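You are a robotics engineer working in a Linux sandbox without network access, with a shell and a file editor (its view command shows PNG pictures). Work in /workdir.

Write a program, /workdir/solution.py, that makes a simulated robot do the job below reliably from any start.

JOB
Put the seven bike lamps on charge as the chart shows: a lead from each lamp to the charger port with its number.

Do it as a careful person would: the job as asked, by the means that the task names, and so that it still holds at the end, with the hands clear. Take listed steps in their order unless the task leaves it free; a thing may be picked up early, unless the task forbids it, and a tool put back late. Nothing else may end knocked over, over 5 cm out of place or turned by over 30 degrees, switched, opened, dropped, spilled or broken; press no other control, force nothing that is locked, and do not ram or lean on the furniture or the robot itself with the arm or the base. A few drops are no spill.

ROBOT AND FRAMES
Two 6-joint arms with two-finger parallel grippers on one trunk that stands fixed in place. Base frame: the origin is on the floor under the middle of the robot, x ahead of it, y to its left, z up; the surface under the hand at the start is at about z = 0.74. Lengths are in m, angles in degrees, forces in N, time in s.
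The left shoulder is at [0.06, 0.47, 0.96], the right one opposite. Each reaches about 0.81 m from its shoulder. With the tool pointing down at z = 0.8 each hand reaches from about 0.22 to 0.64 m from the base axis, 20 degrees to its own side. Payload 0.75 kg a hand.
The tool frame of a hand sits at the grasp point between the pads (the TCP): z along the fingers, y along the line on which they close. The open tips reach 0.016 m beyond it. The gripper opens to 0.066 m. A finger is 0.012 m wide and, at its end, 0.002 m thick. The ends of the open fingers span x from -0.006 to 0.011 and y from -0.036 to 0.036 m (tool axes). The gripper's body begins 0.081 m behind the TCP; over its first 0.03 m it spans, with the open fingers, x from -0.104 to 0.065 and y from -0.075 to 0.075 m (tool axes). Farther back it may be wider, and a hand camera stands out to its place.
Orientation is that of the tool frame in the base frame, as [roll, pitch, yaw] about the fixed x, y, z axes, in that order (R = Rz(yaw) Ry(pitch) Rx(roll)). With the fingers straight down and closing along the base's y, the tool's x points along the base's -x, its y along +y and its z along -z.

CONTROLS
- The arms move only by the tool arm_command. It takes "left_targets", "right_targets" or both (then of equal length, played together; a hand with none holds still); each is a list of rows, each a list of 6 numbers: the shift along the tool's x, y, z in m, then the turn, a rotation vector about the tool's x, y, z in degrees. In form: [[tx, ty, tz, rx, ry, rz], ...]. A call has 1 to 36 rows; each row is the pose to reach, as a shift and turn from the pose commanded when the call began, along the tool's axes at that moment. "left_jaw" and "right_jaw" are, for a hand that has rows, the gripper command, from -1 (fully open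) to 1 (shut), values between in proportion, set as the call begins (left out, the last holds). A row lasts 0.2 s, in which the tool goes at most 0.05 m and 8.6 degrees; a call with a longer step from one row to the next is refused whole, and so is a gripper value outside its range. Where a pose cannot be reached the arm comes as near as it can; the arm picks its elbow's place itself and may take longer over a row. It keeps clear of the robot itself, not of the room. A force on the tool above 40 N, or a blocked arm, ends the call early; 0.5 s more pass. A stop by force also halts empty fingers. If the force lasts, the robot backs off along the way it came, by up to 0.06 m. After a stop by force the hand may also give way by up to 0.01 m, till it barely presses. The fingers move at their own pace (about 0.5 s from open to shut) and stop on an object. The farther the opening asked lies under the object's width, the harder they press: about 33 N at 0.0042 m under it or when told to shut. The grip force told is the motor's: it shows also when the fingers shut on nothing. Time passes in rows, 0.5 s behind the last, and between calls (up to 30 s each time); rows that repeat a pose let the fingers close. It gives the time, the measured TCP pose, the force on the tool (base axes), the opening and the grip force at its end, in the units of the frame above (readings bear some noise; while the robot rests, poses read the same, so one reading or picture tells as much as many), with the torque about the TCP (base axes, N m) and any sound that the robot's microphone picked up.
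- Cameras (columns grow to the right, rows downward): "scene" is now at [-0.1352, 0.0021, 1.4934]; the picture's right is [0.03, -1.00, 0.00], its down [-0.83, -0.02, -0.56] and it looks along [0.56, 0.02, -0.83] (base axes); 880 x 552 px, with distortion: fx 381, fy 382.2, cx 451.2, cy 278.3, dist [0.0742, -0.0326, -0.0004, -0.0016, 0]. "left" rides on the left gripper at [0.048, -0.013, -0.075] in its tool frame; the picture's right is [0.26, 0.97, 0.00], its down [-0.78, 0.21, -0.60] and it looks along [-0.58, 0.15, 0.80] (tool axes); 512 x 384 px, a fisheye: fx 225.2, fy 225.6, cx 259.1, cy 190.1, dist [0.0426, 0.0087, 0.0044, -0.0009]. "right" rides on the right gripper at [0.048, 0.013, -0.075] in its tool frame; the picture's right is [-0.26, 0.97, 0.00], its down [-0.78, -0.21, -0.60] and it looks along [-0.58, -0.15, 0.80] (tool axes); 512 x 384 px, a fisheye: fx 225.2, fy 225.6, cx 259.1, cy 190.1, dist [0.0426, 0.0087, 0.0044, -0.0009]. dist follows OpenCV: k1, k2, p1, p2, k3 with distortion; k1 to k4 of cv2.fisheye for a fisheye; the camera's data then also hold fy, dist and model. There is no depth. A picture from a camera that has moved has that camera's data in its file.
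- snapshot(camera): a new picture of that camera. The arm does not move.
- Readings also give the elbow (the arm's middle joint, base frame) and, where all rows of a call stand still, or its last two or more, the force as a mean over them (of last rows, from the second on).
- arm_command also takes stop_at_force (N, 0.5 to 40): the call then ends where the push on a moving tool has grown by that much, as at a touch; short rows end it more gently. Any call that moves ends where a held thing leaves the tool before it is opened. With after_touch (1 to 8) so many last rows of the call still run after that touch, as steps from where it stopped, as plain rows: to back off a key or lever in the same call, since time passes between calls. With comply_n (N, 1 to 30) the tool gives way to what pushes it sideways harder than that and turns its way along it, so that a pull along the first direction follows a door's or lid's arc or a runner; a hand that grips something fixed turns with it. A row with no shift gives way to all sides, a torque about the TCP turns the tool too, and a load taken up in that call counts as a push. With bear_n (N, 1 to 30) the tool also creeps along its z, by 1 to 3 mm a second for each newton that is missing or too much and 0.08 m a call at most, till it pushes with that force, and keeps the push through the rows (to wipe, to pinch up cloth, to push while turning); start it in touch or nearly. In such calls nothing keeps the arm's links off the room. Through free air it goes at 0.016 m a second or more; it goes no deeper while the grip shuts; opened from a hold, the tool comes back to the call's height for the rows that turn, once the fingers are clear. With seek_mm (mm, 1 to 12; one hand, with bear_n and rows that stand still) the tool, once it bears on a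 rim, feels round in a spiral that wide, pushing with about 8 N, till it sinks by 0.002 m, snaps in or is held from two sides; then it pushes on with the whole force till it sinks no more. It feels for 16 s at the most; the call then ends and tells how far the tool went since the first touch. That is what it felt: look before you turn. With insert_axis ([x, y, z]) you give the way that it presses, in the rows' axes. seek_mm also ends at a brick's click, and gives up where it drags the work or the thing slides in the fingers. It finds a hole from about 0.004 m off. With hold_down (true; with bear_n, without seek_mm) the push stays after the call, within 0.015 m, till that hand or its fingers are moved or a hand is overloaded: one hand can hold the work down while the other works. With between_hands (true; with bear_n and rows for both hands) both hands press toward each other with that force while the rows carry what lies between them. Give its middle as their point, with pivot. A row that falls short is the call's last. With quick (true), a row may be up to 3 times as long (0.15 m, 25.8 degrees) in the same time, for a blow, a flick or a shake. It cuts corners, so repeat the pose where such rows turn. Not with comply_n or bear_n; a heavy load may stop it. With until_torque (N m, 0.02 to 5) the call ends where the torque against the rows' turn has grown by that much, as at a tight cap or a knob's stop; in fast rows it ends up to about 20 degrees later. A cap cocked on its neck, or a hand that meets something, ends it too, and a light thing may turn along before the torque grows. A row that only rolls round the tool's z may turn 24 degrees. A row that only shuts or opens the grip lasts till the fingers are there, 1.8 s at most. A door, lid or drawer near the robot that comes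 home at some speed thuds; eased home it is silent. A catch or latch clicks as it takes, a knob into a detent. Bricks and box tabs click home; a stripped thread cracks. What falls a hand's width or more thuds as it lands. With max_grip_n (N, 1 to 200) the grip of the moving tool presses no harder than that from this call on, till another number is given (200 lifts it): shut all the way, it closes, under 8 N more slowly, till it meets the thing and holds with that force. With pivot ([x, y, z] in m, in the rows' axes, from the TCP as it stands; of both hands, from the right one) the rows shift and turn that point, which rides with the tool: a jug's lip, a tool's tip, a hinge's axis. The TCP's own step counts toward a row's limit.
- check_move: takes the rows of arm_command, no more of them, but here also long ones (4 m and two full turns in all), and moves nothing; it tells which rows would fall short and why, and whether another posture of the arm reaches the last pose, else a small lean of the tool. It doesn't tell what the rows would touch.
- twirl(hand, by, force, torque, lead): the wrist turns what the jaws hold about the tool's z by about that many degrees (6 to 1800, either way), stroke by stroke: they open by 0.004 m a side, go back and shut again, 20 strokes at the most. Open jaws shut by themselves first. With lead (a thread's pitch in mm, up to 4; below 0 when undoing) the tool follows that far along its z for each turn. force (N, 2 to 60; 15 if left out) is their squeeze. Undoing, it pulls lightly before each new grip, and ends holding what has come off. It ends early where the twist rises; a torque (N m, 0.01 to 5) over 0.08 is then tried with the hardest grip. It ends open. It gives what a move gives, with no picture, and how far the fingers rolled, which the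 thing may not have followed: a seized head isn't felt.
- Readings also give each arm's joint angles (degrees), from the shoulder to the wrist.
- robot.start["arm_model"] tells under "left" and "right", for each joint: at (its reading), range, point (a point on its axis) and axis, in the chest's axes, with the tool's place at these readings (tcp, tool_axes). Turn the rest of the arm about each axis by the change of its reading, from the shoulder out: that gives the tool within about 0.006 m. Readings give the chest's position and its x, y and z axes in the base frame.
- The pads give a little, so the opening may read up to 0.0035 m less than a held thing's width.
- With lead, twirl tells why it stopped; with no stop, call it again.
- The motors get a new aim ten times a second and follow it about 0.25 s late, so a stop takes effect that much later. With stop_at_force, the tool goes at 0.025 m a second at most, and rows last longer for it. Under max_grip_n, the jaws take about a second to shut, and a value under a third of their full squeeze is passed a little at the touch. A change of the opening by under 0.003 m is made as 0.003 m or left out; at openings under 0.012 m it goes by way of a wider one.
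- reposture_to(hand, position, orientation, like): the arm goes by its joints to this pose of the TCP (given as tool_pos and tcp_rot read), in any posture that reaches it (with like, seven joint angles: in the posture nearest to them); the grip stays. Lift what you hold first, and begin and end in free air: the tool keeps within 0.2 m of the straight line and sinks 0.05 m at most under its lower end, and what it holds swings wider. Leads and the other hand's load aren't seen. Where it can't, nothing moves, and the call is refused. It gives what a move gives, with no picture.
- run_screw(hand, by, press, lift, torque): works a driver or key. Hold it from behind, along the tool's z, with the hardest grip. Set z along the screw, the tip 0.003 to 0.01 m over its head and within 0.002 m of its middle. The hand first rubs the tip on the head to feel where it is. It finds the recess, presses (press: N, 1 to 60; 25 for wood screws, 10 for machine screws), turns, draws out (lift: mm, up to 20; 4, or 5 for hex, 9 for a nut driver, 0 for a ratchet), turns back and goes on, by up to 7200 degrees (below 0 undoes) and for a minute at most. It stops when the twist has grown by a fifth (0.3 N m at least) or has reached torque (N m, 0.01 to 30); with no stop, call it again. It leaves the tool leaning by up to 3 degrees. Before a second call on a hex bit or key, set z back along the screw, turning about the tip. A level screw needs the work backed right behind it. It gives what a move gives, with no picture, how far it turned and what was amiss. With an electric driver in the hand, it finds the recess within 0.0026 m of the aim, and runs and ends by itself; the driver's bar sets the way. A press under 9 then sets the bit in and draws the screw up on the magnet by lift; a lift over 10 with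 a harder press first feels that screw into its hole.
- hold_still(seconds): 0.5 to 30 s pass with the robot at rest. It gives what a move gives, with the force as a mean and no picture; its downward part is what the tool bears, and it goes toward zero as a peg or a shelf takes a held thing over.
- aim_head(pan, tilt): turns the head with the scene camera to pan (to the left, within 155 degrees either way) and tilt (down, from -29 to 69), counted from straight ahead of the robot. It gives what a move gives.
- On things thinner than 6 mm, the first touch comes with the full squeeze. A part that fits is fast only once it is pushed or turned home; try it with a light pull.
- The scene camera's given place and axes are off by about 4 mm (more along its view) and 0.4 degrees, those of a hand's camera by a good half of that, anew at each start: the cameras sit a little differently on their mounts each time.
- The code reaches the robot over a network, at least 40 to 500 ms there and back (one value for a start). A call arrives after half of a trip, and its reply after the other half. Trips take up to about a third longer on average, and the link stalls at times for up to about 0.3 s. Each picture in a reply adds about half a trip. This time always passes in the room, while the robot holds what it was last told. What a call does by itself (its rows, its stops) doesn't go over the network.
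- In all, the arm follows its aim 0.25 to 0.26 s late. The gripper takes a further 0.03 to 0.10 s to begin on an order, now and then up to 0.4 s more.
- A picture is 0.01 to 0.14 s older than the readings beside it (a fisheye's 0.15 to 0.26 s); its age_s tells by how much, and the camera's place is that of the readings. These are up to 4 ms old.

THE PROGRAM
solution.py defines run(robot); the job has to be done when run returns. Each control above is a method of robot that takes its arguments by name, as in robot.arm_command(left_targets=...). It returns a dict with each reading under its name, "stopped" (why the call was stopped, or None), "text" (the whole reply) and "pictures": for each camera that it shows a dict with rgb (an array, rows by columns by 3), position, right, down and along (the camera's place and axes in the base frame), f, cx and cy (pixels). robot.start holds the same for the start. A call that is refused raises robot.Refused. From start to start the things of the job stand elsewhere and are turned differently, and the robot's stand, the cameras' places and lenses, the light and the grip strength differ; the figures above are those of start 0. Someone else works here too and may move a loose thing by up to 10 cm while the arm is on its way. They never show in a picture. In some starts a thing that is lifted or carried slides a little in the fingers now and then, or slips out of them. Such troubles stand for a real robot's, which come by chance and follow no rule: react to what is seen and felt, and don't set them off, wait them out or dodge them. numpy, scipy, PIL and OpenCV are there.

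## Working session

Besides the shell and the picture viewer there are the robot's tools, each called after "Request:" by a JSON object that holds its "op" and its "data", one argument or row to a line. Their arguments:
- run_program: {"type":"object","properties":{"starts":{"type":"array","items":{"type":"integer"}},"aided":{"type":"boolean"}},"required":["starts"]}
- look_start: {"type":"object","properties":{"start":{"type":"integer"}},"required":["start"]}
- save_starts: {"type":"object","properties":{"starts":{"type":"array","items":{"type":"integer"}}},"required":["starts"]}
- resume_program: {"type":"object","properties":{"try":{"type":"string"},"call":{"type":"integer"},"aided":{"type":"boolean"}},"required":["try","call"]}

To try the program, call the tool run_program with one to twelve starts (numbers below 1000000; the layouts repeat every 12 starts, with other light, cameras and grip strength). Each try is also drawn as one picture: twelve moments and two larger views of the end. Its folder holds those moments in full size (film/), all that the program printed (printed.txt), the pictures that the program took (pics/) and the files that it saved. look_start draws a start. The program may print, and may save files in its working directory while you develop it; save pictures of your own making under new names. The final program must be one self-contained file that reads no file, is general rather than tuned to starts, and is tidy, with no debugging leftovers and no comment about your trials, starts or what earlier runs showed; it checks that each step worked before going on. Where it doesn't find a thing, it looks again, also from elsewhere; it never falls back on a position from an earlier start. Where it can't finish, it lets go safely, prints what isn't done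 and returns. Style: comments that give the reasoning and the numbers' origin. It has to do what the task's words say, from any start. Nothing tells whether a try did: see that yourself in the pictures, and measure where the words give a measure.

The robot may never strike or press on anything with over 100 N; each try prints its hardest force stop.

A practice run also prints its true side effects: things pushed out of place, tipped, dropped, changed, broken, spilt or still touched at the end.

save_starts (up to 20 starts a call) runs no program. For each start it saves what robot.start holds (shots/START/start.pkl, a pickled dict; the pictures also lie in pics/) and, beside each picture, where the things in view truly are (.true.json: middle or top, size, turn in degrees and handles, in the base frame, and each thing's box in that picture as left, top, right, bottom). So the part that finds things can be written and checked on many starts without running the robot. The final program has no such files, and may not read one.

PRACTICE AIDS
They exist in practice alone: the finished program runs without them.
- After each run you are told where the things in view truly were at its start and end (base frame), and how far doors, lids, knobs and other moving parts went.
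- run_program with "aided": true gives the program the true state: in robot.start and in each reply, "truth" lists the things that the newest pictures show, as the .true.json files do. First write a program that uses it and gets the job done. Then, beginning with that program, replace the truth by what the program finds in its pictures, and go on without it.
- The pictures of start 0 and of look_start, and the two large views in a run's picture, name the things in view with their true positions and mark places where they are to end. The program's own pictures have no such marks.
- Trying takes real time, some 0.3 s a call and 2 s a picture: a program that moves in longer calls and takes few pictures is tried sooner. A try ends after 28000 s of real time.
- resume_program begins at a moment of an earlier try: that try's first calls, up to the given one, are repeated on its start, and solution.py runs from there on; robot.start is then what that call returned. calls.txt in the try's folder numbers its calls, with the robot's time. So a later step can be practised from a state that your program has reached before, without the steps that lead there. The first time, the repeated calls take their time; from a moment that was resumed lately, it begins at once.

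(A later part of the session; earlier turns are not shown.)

Request:
{"op": "run_program", "data": {
  "starts": [102,103,104,105,106,107,108,109,110,111,112,113]
}}

```text
start 102: the program ran to its end; ended at 997 s after 602 calls; force stops 2, the hardest at 45 N; side effects: none; picture: runs/022_start102/film.png
truly, at the start (base frame, m): black charging lead middle [0.266, 0.343, 0.742]; wide flat plug middle [0.385, 0.35, 0.745], turned -97.0 degrees; round plug middle [0.38, 0.308, 0.746], turned -97.0 degrees; black charging lead middle [0.321, 0.159, 0.742]; wide flat plug middle [0.447, 0.163, 0.745], turned -87.0 degrees; round plug middle [0.426, 0.131, 0.746], turned -95.0 degrees; black charging lead middle [0.34, 0.08, 0.742]; wide flat plug middle [0.457, 0.056, 0.745], turned -108.0 degrees; round plug middle [0.442, 0.018, 0.746], turned -113.0 degrees; black charging lead middle [0.361, -0.157, 0.743]; wide flat plug middle [0.479, -0.162, 0.745], turned -99.0 degrees; round plug middle [0.472, -0.203, 0.746], turned -103.0 degrees; white charging lead middle [0.365, 0.287, 0.742]; wide flat plug middle [0.486, 0.301, 0.745], turned -115.0 degrees; small flat plug middle [0.467, 0.264, 0.744], turned -115.0 degrees; white charging lead middle [0.319, -0.108, 0.743]
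truly, at the end (base frame, m): black charging lead middle [0.431, 0.222, 0.774]; wide flat plug middle [0.506, 0.074, 0.77], turned -91.0 degrees; round plug middle [0.506, 0.369, 0.793], turned -90.0 degrees; black charging lead middle [0.421, 0.209, 0.762]; wide flat plug middle [0.506, 0.106, 0.77], turned -91.0 degrees; round plug middle [0.507, 0.31, 0.792], turned -90.0 degrees; black charging lead middle [0.411, 0.122, 0.755]; wide flat plug middle [0.506, 0.043, 0.769], turned -93.0 degrees; round plug middle [0.507, 0.19, 0.792], turned -89.0 degrees; black charging lead middle [0.422, 0.131, 0.773]; wide flat plug middle [0.506, 0.01, 0.77], turned -90.0 degrees; round plug middle [0.506, 0.249, 0.792], turned -88.0 degrees; white charging lead middle [0.414, -0.166, 0.763]; wide flat plug middle [0.505, -0.024, 0.771], turned -85.0 degrees; small flat plug middle [0.504, -0.29, 0.792], turned -91.0 degrees; white charging lead middle [0.406, -0.116, 0.757]
All seven lamps are on charge.
sim 996 {} real 5102

start 103: the program ran to its end; ended at 1466 s after 837 calls; force stops 0; side effects: none; picture: runs/022_start103/film.png
truly, at the start (base frame, m): black charging lead middle [0.282, 0.292, 0.742]; wide flat plug middle [0.379, 0.362, 0.745], turned -64.0 degrees; round plug middle [0.397, 0.324, 0.746], turned -64.0 degrees; black charging lead middle [0.29, 0.06, 0.742]; wide flat plug middle [0.382, 0.136, 0.745], turned -61.0 degrees; round plug middle [0.403, 0.099, 0.746], turned -61.0 degrees; black charging lead middle [0.363, 0.119, 0.744]; wide flat plug middle [0.48, 0.134, 0.745], turned -96.0 degrees; round plug middle [0.475, 0.093, 0.746], turned -96.0 degrees; black charging lead middle [0.287, -0.104, 0.744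]; wide flat plug middle [0.395, -0.152, 0.746], turned -129.0 degrees; round plug middle [0.372, -0.19, 0.746], turned -123.0 degrees; white charging lead middle [0.363, 0.285, 0.744]; wide flat plug middle [0.483, 0.266, 0.745], turned -121.0 degrees; small flat plug middle [0.461, 0.23, 0.744], turned -121.0 degrees; white charging lead middle [0.354, -0.102, 0.743]
truly, at the end (base frame, m): black charging lead middle [0.428, 0.225, 0.773]; wide flat plug middle [0.506, 0.074, 0.77], turned -92.0 degrees; round plug middle [0.507, 0.37, 0.792], turned 90.0 degrees; black charging lead middle [0.413, 0.122, 0.762]; wide flat plug middle [0.506, 0.042, 0.77], turned -90.0 degrees; round plug middle [0.507, 0.19, 0.792], turned -90.0 degrees; black charging lead middle [0.428, 0.211, 0.761]; wide flat plug middle [0.506, 0.106, 0.77], turned -91.0 degrees; round plug middle [0.506, 0.31, 0.792], turned -89.0 degrees; black charging lead middle [0.402, 0.138, 0.771]; wide flat plug middle [0.409, 0.045, 0.749], turned -47.0 degrees; round plug middle [0.506, 0.249, 0.792], turned -89.0 degrees; white charging lead middle [0.414, -0.16, 0.765]; wide flat plug middle [0.506, -0.022, 0.771], turned -90.0 degrees; small flat plug middle [0.505, -0.289, 0.792], turned -92.0 degrees; white charging lead middle [0.394, -0.114, 0.758]
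Put off: a black wide plug would not go in
Put off: a black wide plug would not go in
Put off: a black wide plug would not go in
Put off: a black wide plug would not go in
Not done: lamp 4 not on charge.
sim 1465 {} real 6691

start 104: the program ran to its end; ended at 1406 s after 836 calls; force stops 1, the hardest at 40 N; side effects: none; picture: runs/022_start104/film.png
truly, at the start (base frame, m): black charging lead middle [0.387, 0.312, 0.742]; wide flat plug middle [0.501, 0.347, 0.745], turned -83.0 degrees; round plug middle [0.506, 0.305, 0.746], turned -83.0 degrees; black charging lead middle [0.293, 0.185, 0.743]; wide flat plug middle [0.405, 0.145, 0.745], turned -118.0 degrees; round plug middle [0.384, 0.108, 0.746], turned -120.0 degrees; black charging lead middle [0.318, 0.069, 0.742]; wide flat plug middle [0.434, 0.042, 0.745], turned -113.0 degrees; round plug middle [0.418, 0.004, 0.746], turned -113.0 degrees; black charging lead middle [0.339, -0.133, 0.742]; wide flat plug middle [0.456, -0.138, 0.745], turned -101.0 degrees; round plug middle [0.45, -0.179, 0.746], turned -103.0 degrees; white charging lead middle [0.348, 0.204, 0.743]; wide flat plug middle [0.451, 0.245, 0.745], turned -87.0 degrees; small flat plug middle [0.474, 0.205, 0.744], turned -80.0 degrees; white charging lead middle [0.327, -0.068, 0.743]
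truly, at the end (base frame, m): black charging lead middle [0.423, 0.22, 0.787]; wide flat plug middle [0.505, 0.075, 0.77], turned -94.0 degrees; round plug middle [0.506, 0.369, 0.792], turned 92.0 degrees; black charging lead middle [0.384, 0.187, 0.777]; wide flat plug middle [0.383, 0.169, 0.749], turned -61.0 degrees; round plug middle [0.504, 0.309, 0.792], turned 92.0 degrees; black charging lead middle [0.409, 0.118, 0.761]; wide flat plug middle [0.506, 0.042, 0.77], turned -92.0 degrees; round plug middle [0.506, 0.19, 0.791], turned -90.0 degrees; black charging lead middle [0.415, 0.119, 0.766]; wide flat plug middle [0.506, 0.01, 0.769], turned 89.0 degrees; round plug middle [0.507, 0.25, 0.792], turned -89.0 degrees; white charging lead middle [0.297, -0.247, 0.751]; wide flat plug middle [0.325, -0.221, 0.749], turned -1.0 degrees; small flat plug middle [0.437, -0.215, 0.748], turned 95.0 degrees; white charging lead middle [0.388, -0.135, 0.753]
Put off: a black wide plug would not go in
Put off: a small flat plug would not go in
time cap
Not done: lamp 1, 5, 6 not on charge.
sim 1406 {} real 7342

start 105: the program ran to its end; ended at 1420 s after 854 calls; force stops 4, the hardest at 56 N; side effects: none; picture: runs/022_start105/film.png
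truly, at the start (base frame, m): black charging lead middle [0.333, 0.39, 0.742]; wide flat plug middle [0.452, 0.389, 0.745], turned -100.0 degrees; round plug middle [0.445, 0.348, 0.746], turned -100.0 degrees; black charging lead middle [0.305, 0.13, 0.742]; wide flat plug middle [0.426, 0.162, 0.745], turned -73.0 degrees; round plug middle [0.415, 0.129, 0.746], turned -82.0 degrees; black charging lead middle [0.333, 0.051, 0.742]; wide flat plug middle [0.448, 0.078, 0.745], turned -84.0 degrees; round plug middle [0.452, 0.037, 0.746], turned -88.0 degrees; black charging lead middle [0.358, -0.197, 0.742]; wide flat plug middle [0.45, -0.142, 0.745], turned -80.0 degrees; round plug middle [0.485, -0.174, 0.746], turned -73.0 degrees; white charging lead middle [0.384, 0.19, 0.742]; wide flat plug middle [0.495, 0.233, 0.745], turned -79.0 degrees; small flat plug middle [0.502, 0.191, 0.744], turned -79.0 degrees; white charging lead middle [0.283, -0.057, 0.742]
truly, at the end (base frame, m): black charging lead middle [0.386, 0.218, 0.764]; wide flat plug middle [0.373, 0.067, 0.746], turned -118.0 degrees; round plug middle [0.506, 0.369, 0.792], turned -87.0 degrees; black charging lead middle [0.422, 0.211, 0.76]; wide flat plug middle [0.506, 0.106, 0.77], turned -91.0 degrees; round plug middle [0.507, 0.31, 0.792], turned -89.0 degrees; black charging lead middle [0.419, 0.112, 0.796]; wide flat plug middle [0.505, 0.073, 0.771], turned -86.0 degrees; round plug middle [0.505, 0.19, 0.791], turned -90.0 degrees; black charging lead middle [0.418, 0.127, 0.763]; wide flat plug middle [0.506, 0.01, 0.769], turned 90.0 degrees; round plug middle [0.506, 0.25, 0.792], turned -89.0 degrees; white charging lead middle [0.415, -0.161, 0.761]; wide flat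 plug middle [0.506, -0.023, 0.77], turned -87.0 degrees; small flat plug middle [0.505, -0.29, 0.792], turned -90.0 degrees; white charging lead middle [0.394, -0.114, 0.757]
All seven lamps are on charge.
sim 1419 {} real 7514

start 106: the program ran to its end; ended at 1647 s after 848 calls; force stops 1, the hardest at 40 N; side effects: none; picture: runs/022_start106/film.png
truly, at the start (base frame, m): black charging lead middle [0.308, 0.41, 0.742]; wide flat plug middle [0.419, 0.366, 0.745], turned -122.0 degrees; round plug middle [0.396, 0.33, 0.746], turned -122.0 degrees; black charging lead middle [0.323, 0.165, 0.742]; wide flat plug middle [0.44, 0.141, 0.745], turned -112.0 degrees; round plug middle [0.425, 0.102, 0.746], turned -112.0 degrees; black charging lead middle [0.283, 0.053, 0.742]; wide flat plug middle [0.41, 0.047, 0.745], turned -100.0 degrees; round plug middle [0.386, 0.018, 0.746], turned -93.0 degrees; black charging lead middle [0.311, -0.177, 0.742]; wide flat plug middle [0.426, -0.147, 0.745], turned -86.0 degrees; round plug middle [0.429, -0.189, 0.746], turned -86.0 degrees; white charging lead middle [0.349, 0.265, 0.742]; wide flat plug middle [0.465, 0.24, 0.745], turned -112.0 degrees; small flat plug middle [0.448, 0.201, 0.744], turned -112.0 degrees; white charging lead middle [0.342, -0.03, 0.742]
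truly, at the end (base frame, m): black charging lead middle [0.408, 0.141, 0.76]; wide flat plug middle [0.506, 0.075, 0.77], turned -93.0 degrees; round plug middle [0.507, 0.19, 0.791], turned -88.0 degrees; black charging lead middle [0.422, 0.208, 0.759]; wide flat plug middle [0.506, 0.106, 0.77], turned -91.0 degrees; round plug middle [0.506, 0.309, 0.792], turned -89.0 degrees; black charging lead middle [0.373, 0.227, 0.763]; wide flat plug middle [0.293, 0.094, 0.749], turned 62.0 degrees; round plug middle [0.506, 0.369, 0.792], turned -87.0 degrees; black charging lead middle [0.427, 0.132, 0.766]; wide flat plug middle [0.506, 0.01, 0.77], turned -92.0 degrees; round plug middle [0.507, 0.249, 0.792], turned -88.0 degrees; white charging lead middle [0.363, -0.051, 0.751]; wide flat plug middle [0.506, -0.022, 0.769], turned -91.0 degrees; small flat plug middle [0.412, -0.149, 0.747], turned -120.0 degrees; white charging lead middle [0.397, -0.099, 0.759]
Put off: a black wide plug would not go in
Put off: a white wide plug lies out of reach
Put off: a black wide plug would not go in
time cap
Not done: lamp 3, 5, 7 not on charge.
sim 1646 {} real 7426

start 107: the program ran to its end; ended at 780 s after 497 calls; force stops 0; side effects: none; picture: runs/022_start107/film.png
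truly, at the start (base frame, m): black charging lead middle [0.301, 0.308, 0.742]; wide flat plug middle [0.418, 0.325, 0.745], turned -92.0 degrees; round plug middle [0.417, 0.283, 0.746], turned -92.0 degrees; black charging lead middle [0.353, 0.147, 0.742]; wide flat plug middle [0.472, 0.151, 0.745], turned -98.0 degrees; round plug middle [0.466, 0.109, 0.746], turned -98.0 degrees; black charging lead middle [0.325, 0.034, 0.742]; wide flat plug middle [0.444, 0.029, 0.745], turned -102.0 degrees; round plug middle [0.435, -0.012, 0.746], turned -103.0 degrees; black charging lead middle [0.349, -0.16, 0.743]; wide flat plug middle [0.462, -0.152, 0.745], turned -96.0 degrees; round plug middle [0.469, -0.193, 0.746], turned -98.0 degrees; white charging lead middle [0.38, 0.246, 0.742]; wide flat plug middle [0.5, 0.231, 0.745], turned -119.0 degrees; small flat plug middle [0.479, 0.194, 0.744], turned -119.0 degrees; white charging lead middle [0.307, -0.102, 0.743]
truly, at the end (base frame, m): black charging lead middle [0.42, 0.209, 0.762]; wide flat plug middle [0.506, 0.106, 0.77], turned -91.0 degrees; round plug middle [0.507, 0.31, 0.792], turned -90.0 degrees; black charging lead middle [0.412, 0.12, 0.755]; wide flat plug middle [0.506, 0.042, 0.77], turned -90.0 degrees; round plug middle [0.506, 0.19, 0.792], turned -89.0 degrees; black charging lead middle [0.43, 0.132, 0.764]; wide flat plug middle [0.505, 0.011, 0.77], turned -93.0 degrees; round plug middle [0.507, 0.249, 0.792], turned -89.0 degrees; black charging lead middle [0.426, 0.222, 0.77]; wide flat plug middle [0.506, 0.074, 0.77], turned -91.0 degrees; round plug middle [0.507, 0.37, 0.793], turned -89.0 degrees; white charging lead middle [0.414, -0.159, 0.765]; wide flat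 plug middle [0.506, -0.022, 0.771], turned -90.0 degrees; small flat plug middle [0.505, -0.289, 0.792], turned -91.0 degrees; white charging lead middle [0.405, -0.12, 0.759]
All seven lamps are on charge.
sim 779 {} real 3431

start 108: the program ran to its end; ended at 1514 s after 938 calls; force stops 1, the hardest at 40 N; side effects: none; picture: runs/022_start108/film.png
truly, at the start (base frame, m): black charging lead middle [0.313, 0.258, 0.743]; wide flat plug middle [0.4, 0.34, 0.745], turned -54.0 degrees; round plug middle [0.423, 0.305, 0.746], turned -57.0 degrees; black charging lead middle [0.298, 0.153, 0.744]; wide flat plug middle [0.422, 0.128, 0.745], turned -103.0 degrees; round plug middle [0.392, 0.097, 0.746], turned -106.0 degrees; black charging lead middle [0.294, 0.06, 0.742]; wide flat plug middle [0.41, 0.033, 0.745], turned -113.0 degrees; round plug middle [0.394, -0.005, 0.746], turned -113.0 degrees; black charging lead middle [0.377, -0.213, 0.742]; wide flat plug middle [0.476, -0.162, 0.745], turned -59.0 degrees; round plug middle [0.498, -0.198, 0.746], turned -59.0 degrees; white charging lead middle [0.307, 0.195, 0.743]; wide flat plug middle [0.417, 0.219, 0.745], turned -88.0 degrees; small flat plug middle [0.43, 0.183, 0.744], turned -93.0 degrees; white charging lead middle [0.289, -0.092, 0.742]
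truly, at the end (base frame, m): black charging lead middle [0.417, 0.21, 0.765]; wide flat plug middle [0.506, 0.106, 0.77], turned -91.0 degrees; round plug middle [0.507, 0.31, 0.792], turned -89.0 degrees; black charging lead middle [0.4, 0.147, 0.754]; wide flat plug middle [0.495, 0.063, 0.745], turned -123.0 degrees; round plug middle [0.506, 0.189, 0.792], turned 99.0 degrees; black charging lead middle [0.414, 0.126, 0.762]; wide flat plug middle [0.506, 0.01, 0.77], turned 89.0 degrees; round plug middle [0.507, 0.25, 0.792], turned -89.0 degrees; black charging lead middle [0.434, 0.227, 0.772]; wide flat plug middle [0.506, 0.074, 0.77], turned -90.0 degrees; round plug middle [0.506, 0.37, 0.792], turned -89.0 degrees; white charging lead middle [0.413, -0.157, 0.765]; wide flat plug middle [0.506, -0.022, 0.771], turned -91.0 degrees; small flat plug middle [0.505, -0.289, 0.792], turned -92.0 degrees; white charging lead middle [0.394, -0.12, 0.758]
Put off: a black wide plug was not found again
Put off: a black wide plug was not found again
Put off: a black wide plug was not found again
Not done: lamp 3 not on charge.
sim 1513 {} real 7261

start 109: the program ran to its end; ended at 1180 s after 722 calls; force stops 0; side effects: none; picture: runs/022_start109/film.png
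truly, at the start (base frame, m): black charging lead middle [0.311, 0.365, 0.743]; wide flat plug middle [0.446, 0.357, 0.745], turned -96.0 degrees; round plug middle [0.399, 0.323, 0.746], turned -90.0 degrees; black charging lead middle [0.344, 0.08, 0.742]; wide flat plug middle [0.43, 0.162, 0.745], turned -57.0 degrees; round plug middle [0.453, 0.127, 0.746], turned -57.0 degrees; black charging lead middle [0.293, -0.023, 0.743]; wide flat plug middle [0.403, 0.039, 0.745], turned -66.0 degrees; round plug middle [0.398, 0.003, 0.746], turned -62.0 degrees; black charging lead middle [0.343, -0.2, 0.742]; wide flat plug middle [0.437, -0.132, 0.745], turned -58.0 degrees; round plug middle [0.46, -0.168, 0.746], turned -58.0 degrees; white charging lead middle [0.358, 0.284, 0.742]; wide flat plug middle [0.474, 0.262, 0.745], turned -108.0 degrees; small flat plug middle [0.459, 0.224, 0.744], turned -114.0 degrees; white charging lead middle [0.328, -0.073, 0.742]
truly, at the end (base frame, m): black charging lead middle [0.433, 0.224, 0.769]; wide flat plug middle [0.506, 0.074, 0.77], turned -91.0 degrees; round plug middle [0.507, 0.37, 0.792], turned 90.0 degrees; black charging lead middle [0.421, 0.21, 0.76]; wide flat plug middle [0.506, 0.106, 0.77], turned -91.0 degrees; round plug middle [0.507, 0.31, 0.792], turned -89.0 degrees; black charging lead middle [0.404, 0.113, 0.759]; wide flat plug middle [0.506, 0.042, 0.77], turned -92.0 degrees; round plug middle [0.506, 0.19, 0.791], turned -89.0 degrees; black charging lead middle [0.411, 0.137, 0.763]; wide flat plug middle [0.506, 0.009, 0.77], turned 91.0 degrees; round plug middle [0.507, 0.25, 0.792], turned -89.0 degrees; white charging lead middle [0.413, -0.156, 0.765]; wide flat plug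 middle [0.506, -0.023, 0.77], turned -88.0 degrees; small flat plug middle [0.505, -0.29, 0.792], turned -91.0 degrees; white charging lead middle [0.394, -0.112, 0.757]
Put off: a black wide plug would not go in
Put off: a black wide plug would not go in
All seven lamps are on charge.
sim 1179 {} real 5657

start 110: the program ran to its end; ended at 801 s after 523 calls; force stops 1, the hardest at 40 N; side effects: none; picture: runs/022_start110/film.png
truly, at the start (base frame, m): black charging lead middle [0.346, 0.333, 0.742]; wide flat plug middle [0.454, 0.383, 0.745], turned -75.0 degrees; round plug middle [0.465, 0.342, 0.746], turned -75.0 degrees; black charging lead middle [0.333, 0.116, 0.742]; wide flat plug middle [0.451, 0.128, 0.745], turned -94.0 degrees; round plug middle [0.448, 0.087, 0.746], turned -94.0 degrees; black charging lead middle [0.329, -0.007, 0.742]; wide flat plug middle [0.436, 0.046, 0.745], turned -74.0 degrees; round plug middle [0.447, 0.005, 0.746], turned -74.0 degrees; black charging lead middle [0.353, -0.225, 0.743]; wide flat plug middle [0.446, -0.151, 0.745], turned -61.0 degrees; round plug middle [0.467, -0.187, 0.746], turned -61.0 degrees; white charging lead middle [0.317, 0.247, 0.742]; wide flat plug middle [0.435, 0.239, 0.745], turned -104.0 degrees; small flat plug middle [0.424, 0.198, 0.744], turned -104.0 degrees; white charging lead middle [0.353, -0.089, 0.742]
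truly, at the end (base frame, m): black charging lead middle [0.427, 0.225, 0.773]; wide flat plug middle [0.506, 0.074, 0.77], turned -92.0 degrees; round plug middle [0.505, 0.37, 0.793], turned 93.0 degrees; black charging lead middle [0.464, 0.26, 0.776]; wide flat plug middle [0.506, 0.106, 0.77], turned -91.0 degrees; round plug middle [0.506, 0.31, 0.793], turned -91.0 degrees; black charging lead middle [0.412, 0.119, 0.756]; wide flat plug middle [0.506, 0.042, 0.769], turned -91.0 degrees; round plug middle [0.507, 0.19, 0.792], turned -89.0 degrees; black charging lead middle [0.41, 0.127, 0.763]; wide flat plug middle [0.506, 0.01, 0.77], turned 88.0 degrees; round plug middle [0.507, 0.25, 0.792], turned -89.0 degrees; white charging lead middle [0.413, -0.156, 0.765]; wide flat plug middle [0.506, -0.022, 0.771], turned -91.0 degrees; small flat plug middle [0.504, -0.289, 0.792], turned -92.0 degrees; white charging lead middle [0.396, -0.124, 0.758]
All seven lamps are on charge.
sim 801 {} real 3953

start 111: the program ran to its end; ended at 1177 s after 688 calls; force stops 0; side effects: none; picture: runs/022_start111/film.png
truly, at the start (base frame, m): black charging lead middle [0.377, 0.302, 0.742]; wide flat plug middle [0.493, 0.325, 0.745], turned -89.0 degrees; round plug middle [0.495, 0.283, 0.746], turned -89.0 degrees; black charging lead middle [0.281, 0.108, 0.742]; wide flat plug middle [0.391, 0.152, 0.745], turned -78.0 degrees; round plug middle [0.4, 0.111, 0.746], turned -78.0 degrees; black charging lead middle [0.333, 0.013, 0.742]; wide flat plug middle [0.448, 0.044, 0.745], turned -85.0 degrees; round plug middle [0.452, 0.002, 0.746], turned -85.0 degrees; black charging lead middle [0.308, -0.205, 0.742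]; wide flat plug middle [0.406, -0.137, 0.745], turned -65.0 degrees; round plug middle [0.423, -0.175, 0.746], turned -65.0 degrees; white charging lead middle [0.272, 0.184, 0.742]; wide flat plug middle [0.374, 0.245, 0.745], turned -69.0 degrees; small flat plug middle [0.388, 0.205, 0.744], turned -69.0 degrees; white charging lead middle [0.335, -0.083, 0.742]
truly, at the end (base frame, m): black charging lead middle [0.439, 0.208, 0.775]; wide flat plug middle [0.506, 0.074, 0.77], turned -89.0 degrees; round plug middle [0.506, 0.369, 0.792], turned 92.0 degrees; black charging lead middle [0.469, 0.254, 0.777]; wide flat plug middle [0.506, 0.106, 0.77], turned -91.0 degrees; round plug middle [0.506, 0.311, 0.792], turned -93.0 degrees; black charging lead middle [0.411, 0.123, 0.758]; wide flat plug middle [0.506, 0.043, 0.769], turned -94.0 degrees; round plug middle [0.507, 0.19, 0.792], turned -90.0 degrees; black charging lead middle [0.439, 0.141, 0.778]; wide flat plug middle [0.506, 0.01, 0.769], turned -91.0 degrees; round plug middle [0.507, 0.25, 0.792], turned -89.0 degrees; white charging lead middle [0.412, -0.157, 0.765]; wide flat plug middle [0.505, -0.023, 0.77], turned -88.0 degrees; small flat plug middle [0.505, -0.289, 0.792], turned -94.0 degrees; white charging lead middle [0.394, -0.115, 0.759]
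Put off: a black wide plug would not go in
All seven lamps are on charge.
sim 1176 {} real 5370

start 112: the program ran to its end; ended at 1319 s after 785 calls; force stops 3, the hardest at 43 N; side effects: none; picture: runs/022_start112/film.png
truly, at the start (base frame, m): black charging lead middle [0.302, 0.287, 0.743]; wide flat plug middle [0.4, 0.354, 0.745], turned -66.0 degrees; round plug middle [0.417, 0.316, 0.746], turned -69.0 degrees; black charging lead middle [0.29, 0.187, 0.744]; wide flat plug middle [0.397, 0.135, 0.745], turned -124.0 degrees; round plug middle [0.373, 0.101, 0.746], turned -125.0 degrees; black charging lead middle [0.351, 0.035, 0.742]; wide flat plug middle [0.469, 0.056, 0.745], turned -90.0 degrees; round plug middle [0.469, 0.014, 0.746], turned -90.0 degrees; black charging lead middle [0.36, -0.164, 0.744]; wide flat plug middle [0.475, -0.129, 0.745], turned -81.0 degrees; round plug middle [0.478, -0.171, 0.746], turned -81.0 degrees; white charging lead middle [0.286, 0.236, 0.745]; wide flat plug middle [0.398, 0.264, 0.745], turned -86.0 degrees; small flat plug middle [0.405, 0.224, 0.744], turned -90.0 degrees; white charging lead middle [0.297, -0.104, 0.742]
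truly, at the end (base frame, m): black charging lead middle [0.426, 0.219, 0.765]; wide flat plug middle [0.506, 0.075, 0.77], turned -93.0 degrees; round plug middle [0.507, 0.37, 0.792], turned -89.0 degrees; black charging lead middle [0.422, 0.211, 0.772]; wide flat plug middle [0.506, 0.106, 0.77], turned -92.0 degrees; round plug middle [0.506, 0.31, 0.792], turned 91.0 degrees; black charging lead middle [0.419, 0.131, 0.761]; wide flat plug middle [0.506, 0.042, 0.77], turned -91.0 degrees; round plug middle [0.507, 0.19, 0.792], turned -90.0 degrees; black charging lead middle [0.425, 0.133, 0.772]; wide flat plug middle [0.505, 0.011, 0.769], turned -95.0 degrees; round plug middle [0.507, 0.25, 0.792], turned -89.0 degrees; white charging lead middle [0.311, -0.232, 0.747]; wide flat plug middle [0.446, -0.216, 0.75], turned -107.0 degrees; small flat plug middle [0.385, -0.327, 0.744], turned -114.0 degrees; white charging lead middle [0.395, -0.113, 0.756]
Put off: a small flat plug would not go in
time cap
Not done: lamp 5 not on charge.
sim 1319 {} real 7250

start 113: the program ran to its end; ended at 1785 s after 1009 calls; force stops 1, the hardest at 54 N; side effects: none; picture: runs/022_start113/film.png
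truly, at the start (base frame, m): black charging lead middle [0.357, 0.381, 0.742]; wide flat plug middle [0.475, 0.394, 0.745], turned -94.0 degrees; round plug middle [0.472, 0.352, 0.746], turned -94.0 degrees; black charging lead middle [0.342, 0.077, 0.744]; wide flat plug middle [0.447, 0.146, 0.745], turned -67.0 degrees; round plug middle [0.451, 0.105, 0.746], turned -66.0 degrees; black charging lead middle [0.29, 0.008, 0.744]; wide flat plug middle [0.402, 0.047, 0.745], turned -83.0 degrees; round plug middle [0.41, 0.006, 0.746], turned -82.0 degrees; black charging lead middle [0.366, -0.166, 0.742]; wide flat plug middle [0.485, -0.157, 0.745], turned -96.0 degrees; round plug middle [0.48, -0.199, 0.746], turned -96.0 degrees; white charging lead middle [0.332, 0.187, 0.742]; wide flat plug middle [0.442, 0.233, 0.745], turned -77.0 degrees; small flat plug middle [0.45, 0.192, 0.744], turned -77.0 degrees; white charging lead middle [0.353, 0.01, 0.743]
truly, at the end (base frame, m): black charging lead middle [0.418, 0.212, 0.766]; wide flat plug middle [0.506, 0.106, 0.77], turned -91.0 degrees; round plug middle [0.507, 0.31, 0.792], turned -87.0 degrees; black charging lead middle [0.411, 0.12, 0.757]; wide flat plug middle [0.506, 0.042, 0.77], turned -91.0 degrees; round plug middle [0.506, 0.19, 0.791], turned -89.0 degrees; black charging lead middle [0.421, 0.125, 0.765]; wide flat plug middle [0.501, 0.011, 0.76], turned 89.0 degrees; round plug middle [0.506, 0.249, 0.792], turned -89.0 degrees; black charging lead middle [0.429, 0.222, 0.778]; wide flat plug middle [0.506, 0.074, 0.77], turned -92.0 degrees; round plug middle [0.507, 0.37, 0.792], turned -90.0 degrees; white charging lead middle [0.422, -0.155, 0.772]; wide flat plug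 middle [0.506, -0.022, 0.77], turned 90.0 degrees; small flat plug middle [0.505, -0.29, 0.792], turned 88.0 degrees; white charging lead middle [0.394, -0.116, 0.757]
time cap
Not done: lamp 4 not on charge.
sim 1784 {} real 7458
```

```bash
cd /workdir; cat summ.py; python summ.py 022 103 104 109 111 | cut -c1-1500
```

```text
import sys,glob,re
K={'black wide':'Bw','white wide':'Ww','round':'R','small flat':'S'}
for d in sorted(glob.glob('runs/%s_*'%sys.argv[1])):
    if len(sys.argv)>2 and d.split('start')[-1] not in sys.argv[2:]: continue
    out=[]
    for l in open(d+'/log.txt'):
        m=re.search(r'== connect (.*) socket (\d+) attempt (\d+) t ([\d.]+)',l)
        if m: out.append('\n  %s %s%s:'%(m[4].split('.')[0],K[m[1]],m[2]) if m[3]=='0' else '|'); continue
        if '-- shift' in l: out.append('sh'+[v for k,v in K.items() if k in l][0])
        elif ' take ' in l: out.append('g'+l.split()[-1])
        elif 'PROBE' in l: out.append('SNAP' if 'PROBE snap' in l else 'o')
        elif 'BEAR' in l: out.append('b')
        elif 'DRIVE' in l: out.append('d')
        elif 'SHORT' in l: out.append('SHORT')
        elif 'NO RESYNC' in l: out.append('NORESYNC')
        elif l[5:].startswith('END') or 'Traceback' in l: out.append(l[5:].strip())
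        elif 'ROOM' in l: out.append('\n  room')
        elif ' tip ' in l: out.append('TIP')
        elif l[5:].startswith('CHECK'): out.append('CHECK')
        elif 'SEEK' in l: out.append('SNAP' if 'SEEK snap' in l else 'k')
        elif ' press ' in l: out.append('p')
        elif 'HEARD' in l and 'snap' in l: out.append('!')
        elif 'HEARD' in l: out.append(l.split()[-1])
        elif 'regrip' in l: out.append('rg')
        elif 'spot' in l: out.append('lay')
        elif 'PUT OFF' in l or 'DOUBT' in l: out.append(l[5:].strip())
        elif 'hover' in l and float(re.search(r'match (-?[\d.]+)',l)[1])<0.5: out.append('nohover')
        elif ' view ' in l: out.append('v')
    s=' '.join(out).replace('! SNAP','K!').replace('v v','vv').replace('v v','vv').replace('p p','pp').replace('p p','pp').replace('p !','p!').replace('! p','p!').replace('! d','d!').replace('d d','dd').replace('d d','dd').replace('o d','od')
    print(d.split('_')[-1],s.replace('\n ',' ;'))
start103 vvvvvv  ; room v shWw v g11.8 lay v  ; room v shBw g16.8 lay vvv shBw g16.8 lay vvv  ; 153 R8: v g10.1 k dd!  ; 210 Bw0: v g16.8 od! v  ; 248 R10: v g10.4 K!  ; 283 Bw2: v g16.8 odd! v  ; 328 Bw1: v g16.8 odd!  ; 367 R7: v g10.4 K! v shBw v g16.8 lay vv  ; 440 R9: v g10.4 K!  ; 480 Bw3: v g9.0 lay TIP | thud v nohover | vvv shBw g9.0 lay pop TIP | CHECK DOUBTFUL black wide 2 v shBw g9.0 lay TIP | vvvv g8.7 lay TIP | PUT OFF a black wide plug would not go in v shWw g16.8 lay vv  ; 674 Ww5: v g16.8 od!  ; 709 S11: v shS g11.8 lay | v g11.8 od! v  ; 765 Ww6: v g16.8 od!  ; 801 S12: v g11.8 od! v shWw v g16.8 lay v  ; 882 S13: v g11.8 odd!  ; 925 Ww4: v g16.8 odd! CHECK  ; 983 Bw2: v g16.8 odd!  ; 1023 Bw3: v shBw g17.4 lay | vvvv g9.0 lay TIP | vvvv g9.0 lay TIP | v g9.0 lay TIP | vv g9.0 lay TIP | PUT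 OFF a black wide plug would not go in CHECK  ; 1210 Bw3: vv g8.7 lay TIP | v g8.7 lay TIP | v g9.0 lay TIP | vvv g9.0 lay TIP | PUT OFF a black wide plug would not go in CHECK  ; 1336 Bw3: v g9.0 lay TIP | v g8.7 lay TIP | vv g9.0 lay TIP | vvv g9.0 lay TIP | PUT OFF a black wide plug would not go in CHECK END 13 sim 1465 real 6691
start104 vvvvvv  ; room v shWw v g11.9 lay vvvvvv  ; room vvvv shBw g17.0 lay thud vvvvv shBw v g10.2 lay vvvvv  ; 158 R8: v g10.2 k dd!  ; 209 Bw0: vvv g8.8 lay TIP | vv g8.8 lay TIP | vv g8.8 lay TIP | vv g8.8 lay TIP | PUT OFF a black wide plug would not go in  ; room vvvvv shWw v g2.0 lay v shBw v g16.7 lay vvvvvv  ; 393 Bw1: vvvv g17.0 oddd!  ; 441 R7: v g10.2 lay | v g10.5 k dddd! vvvv  ; 523 R10: v g10.5 k d!  ; 571 Bw2: vvvv g16.7 od! v shBw g16.7 lay vvvvv  ; 654 R9: v g0.0 | v g0.0 shBw g16.7 lay v | v g10.5 K!  ; 763 Bw3: vvvv g8.8 lay TIP | vvvv g16.7 od! v  ; 843 S11: v g11.9 od!  ; 877 Ww5: v g16.7 odd! v  ; 913 Ww6: v shWw g3.7 lay | v g17.0 odd!  ; 972 S12: v g11.9 odd! v shWw v g14.3 lay vv shWw g12.2 lay thud vvv shWw g11.9  ; 1101 S13: v shWw v g8.8 lay | v g8.8 lay | v g8.8 shWw nohover | v g8.8 lay | v shWw g11.9 lay | v g8.8 lay | v shWw g13.6 lay | v g8.8 lay thud PUT OFF a small flat plug would not go in  ; 1320 Ww4: v g11.9 shWw g4.1 lay pop | CHECK DOUBTFUL small flat 11 v g7.8 lay TIP | END 10 sim 1406 real 7342
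start109 vvvvvvvvvvv  ; room v shWw v g16.8 lay vv  ; 94 R8: v g10.6 K!  ; 135 Bw0: v g16.8 od! v shBw g16.8 lay vv  ; 198 R10: v g10.6 K!  ; 236 Bw2: v g16.8 odd! v  ; 275 Bw1: v g16.8 odd!  ; 311 R7: v g10.2 K! v shBw g16.8 lay vv  ; 376 R9: v g10.6 K!  ; 419 Bw3: v g8.9 lay TIP | vvv g17.8 lay | vv g8.9 lay TIP | v shBw g8.9 lay TIP | vv g8.9 lay TIP | PUT OFF a black wide plug would not go in v  ; 549 S11: v g11.9 odd!  ; 588 Ww5: v g16.8 odd! v  ; 625 Ww6: v g16.8 oddd!  ; 664 S12: v g11.9 oddddd! vv shWw v g16.8 lay v  ; 751 S13: v shWw g11.9 lay | v shWw g11.9 lay | v g11.9 od!  ; 850 Ww4: v g16.8 odd! CHECK DOUBTFUL black wide 1  ; 908 Bw3: vvvv g8.9 lay TIP | vv g8.9 lay TIP | v g8.9 lay TIP | v g8.9 lay TIP | PUT OFF a black wide plug would not go in CHECK  ; 1035 Bw3: vv g8.9 lay TIP thud | vv g8.9 lay TIP | vv g8.9 lay TIP thud | v g16.8 od! CHECK DOUBTFUL black wide 0 END 14 sim 1179 real 5657
start111 vvvvvv  ; room v shWw v g12.0 lay vvvv  ; room v shBw g10.6 lay vvvv  ; 124 R8: vvvv g10.6 K!  ; 168 Bw0: vvvv g16.8 odd! v  ; 218 R10: v g10.6 K!  ; 253 Bw2: v g16.8 odd! v shBw g16.8 lay v shBw g16.8 lay vv  ; 355 R9: v g10.6 K!  ; 391 Bw3: vv g10.1 | vvvvvvvvvvvvvvvvvvvvvv shBw g5.3 lay | v g8.9 lay TIP | thud v g8.9 lay TIP | v g8.9 lay TIP | v g8.9 lay TIP | PUT OFF a black wide plug would not go in v shBw v g10.6 lay v  ; 641 Bw1: v g16.8 odd!  ; 681 R7: v g10.6 K! v  ; 726 S11: v g11.8 od!  ; 765 Ww5: v g16.8 odd! v  ; 805 Ww6: v g16.8 odd!  ; 842 S12: v g11.8 od! v shWw v g12.0 lay v  ; 919 S13: v g11.8 o K!  ; 983 Ww4: v g16.8 od! CHECK  ; 1038 Bw3: v g17.0 odddddd rg rg lay | v g16.8 od! CHECK DOUBTFUL black wide 0 END 14 sim 1176 real 5370
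```

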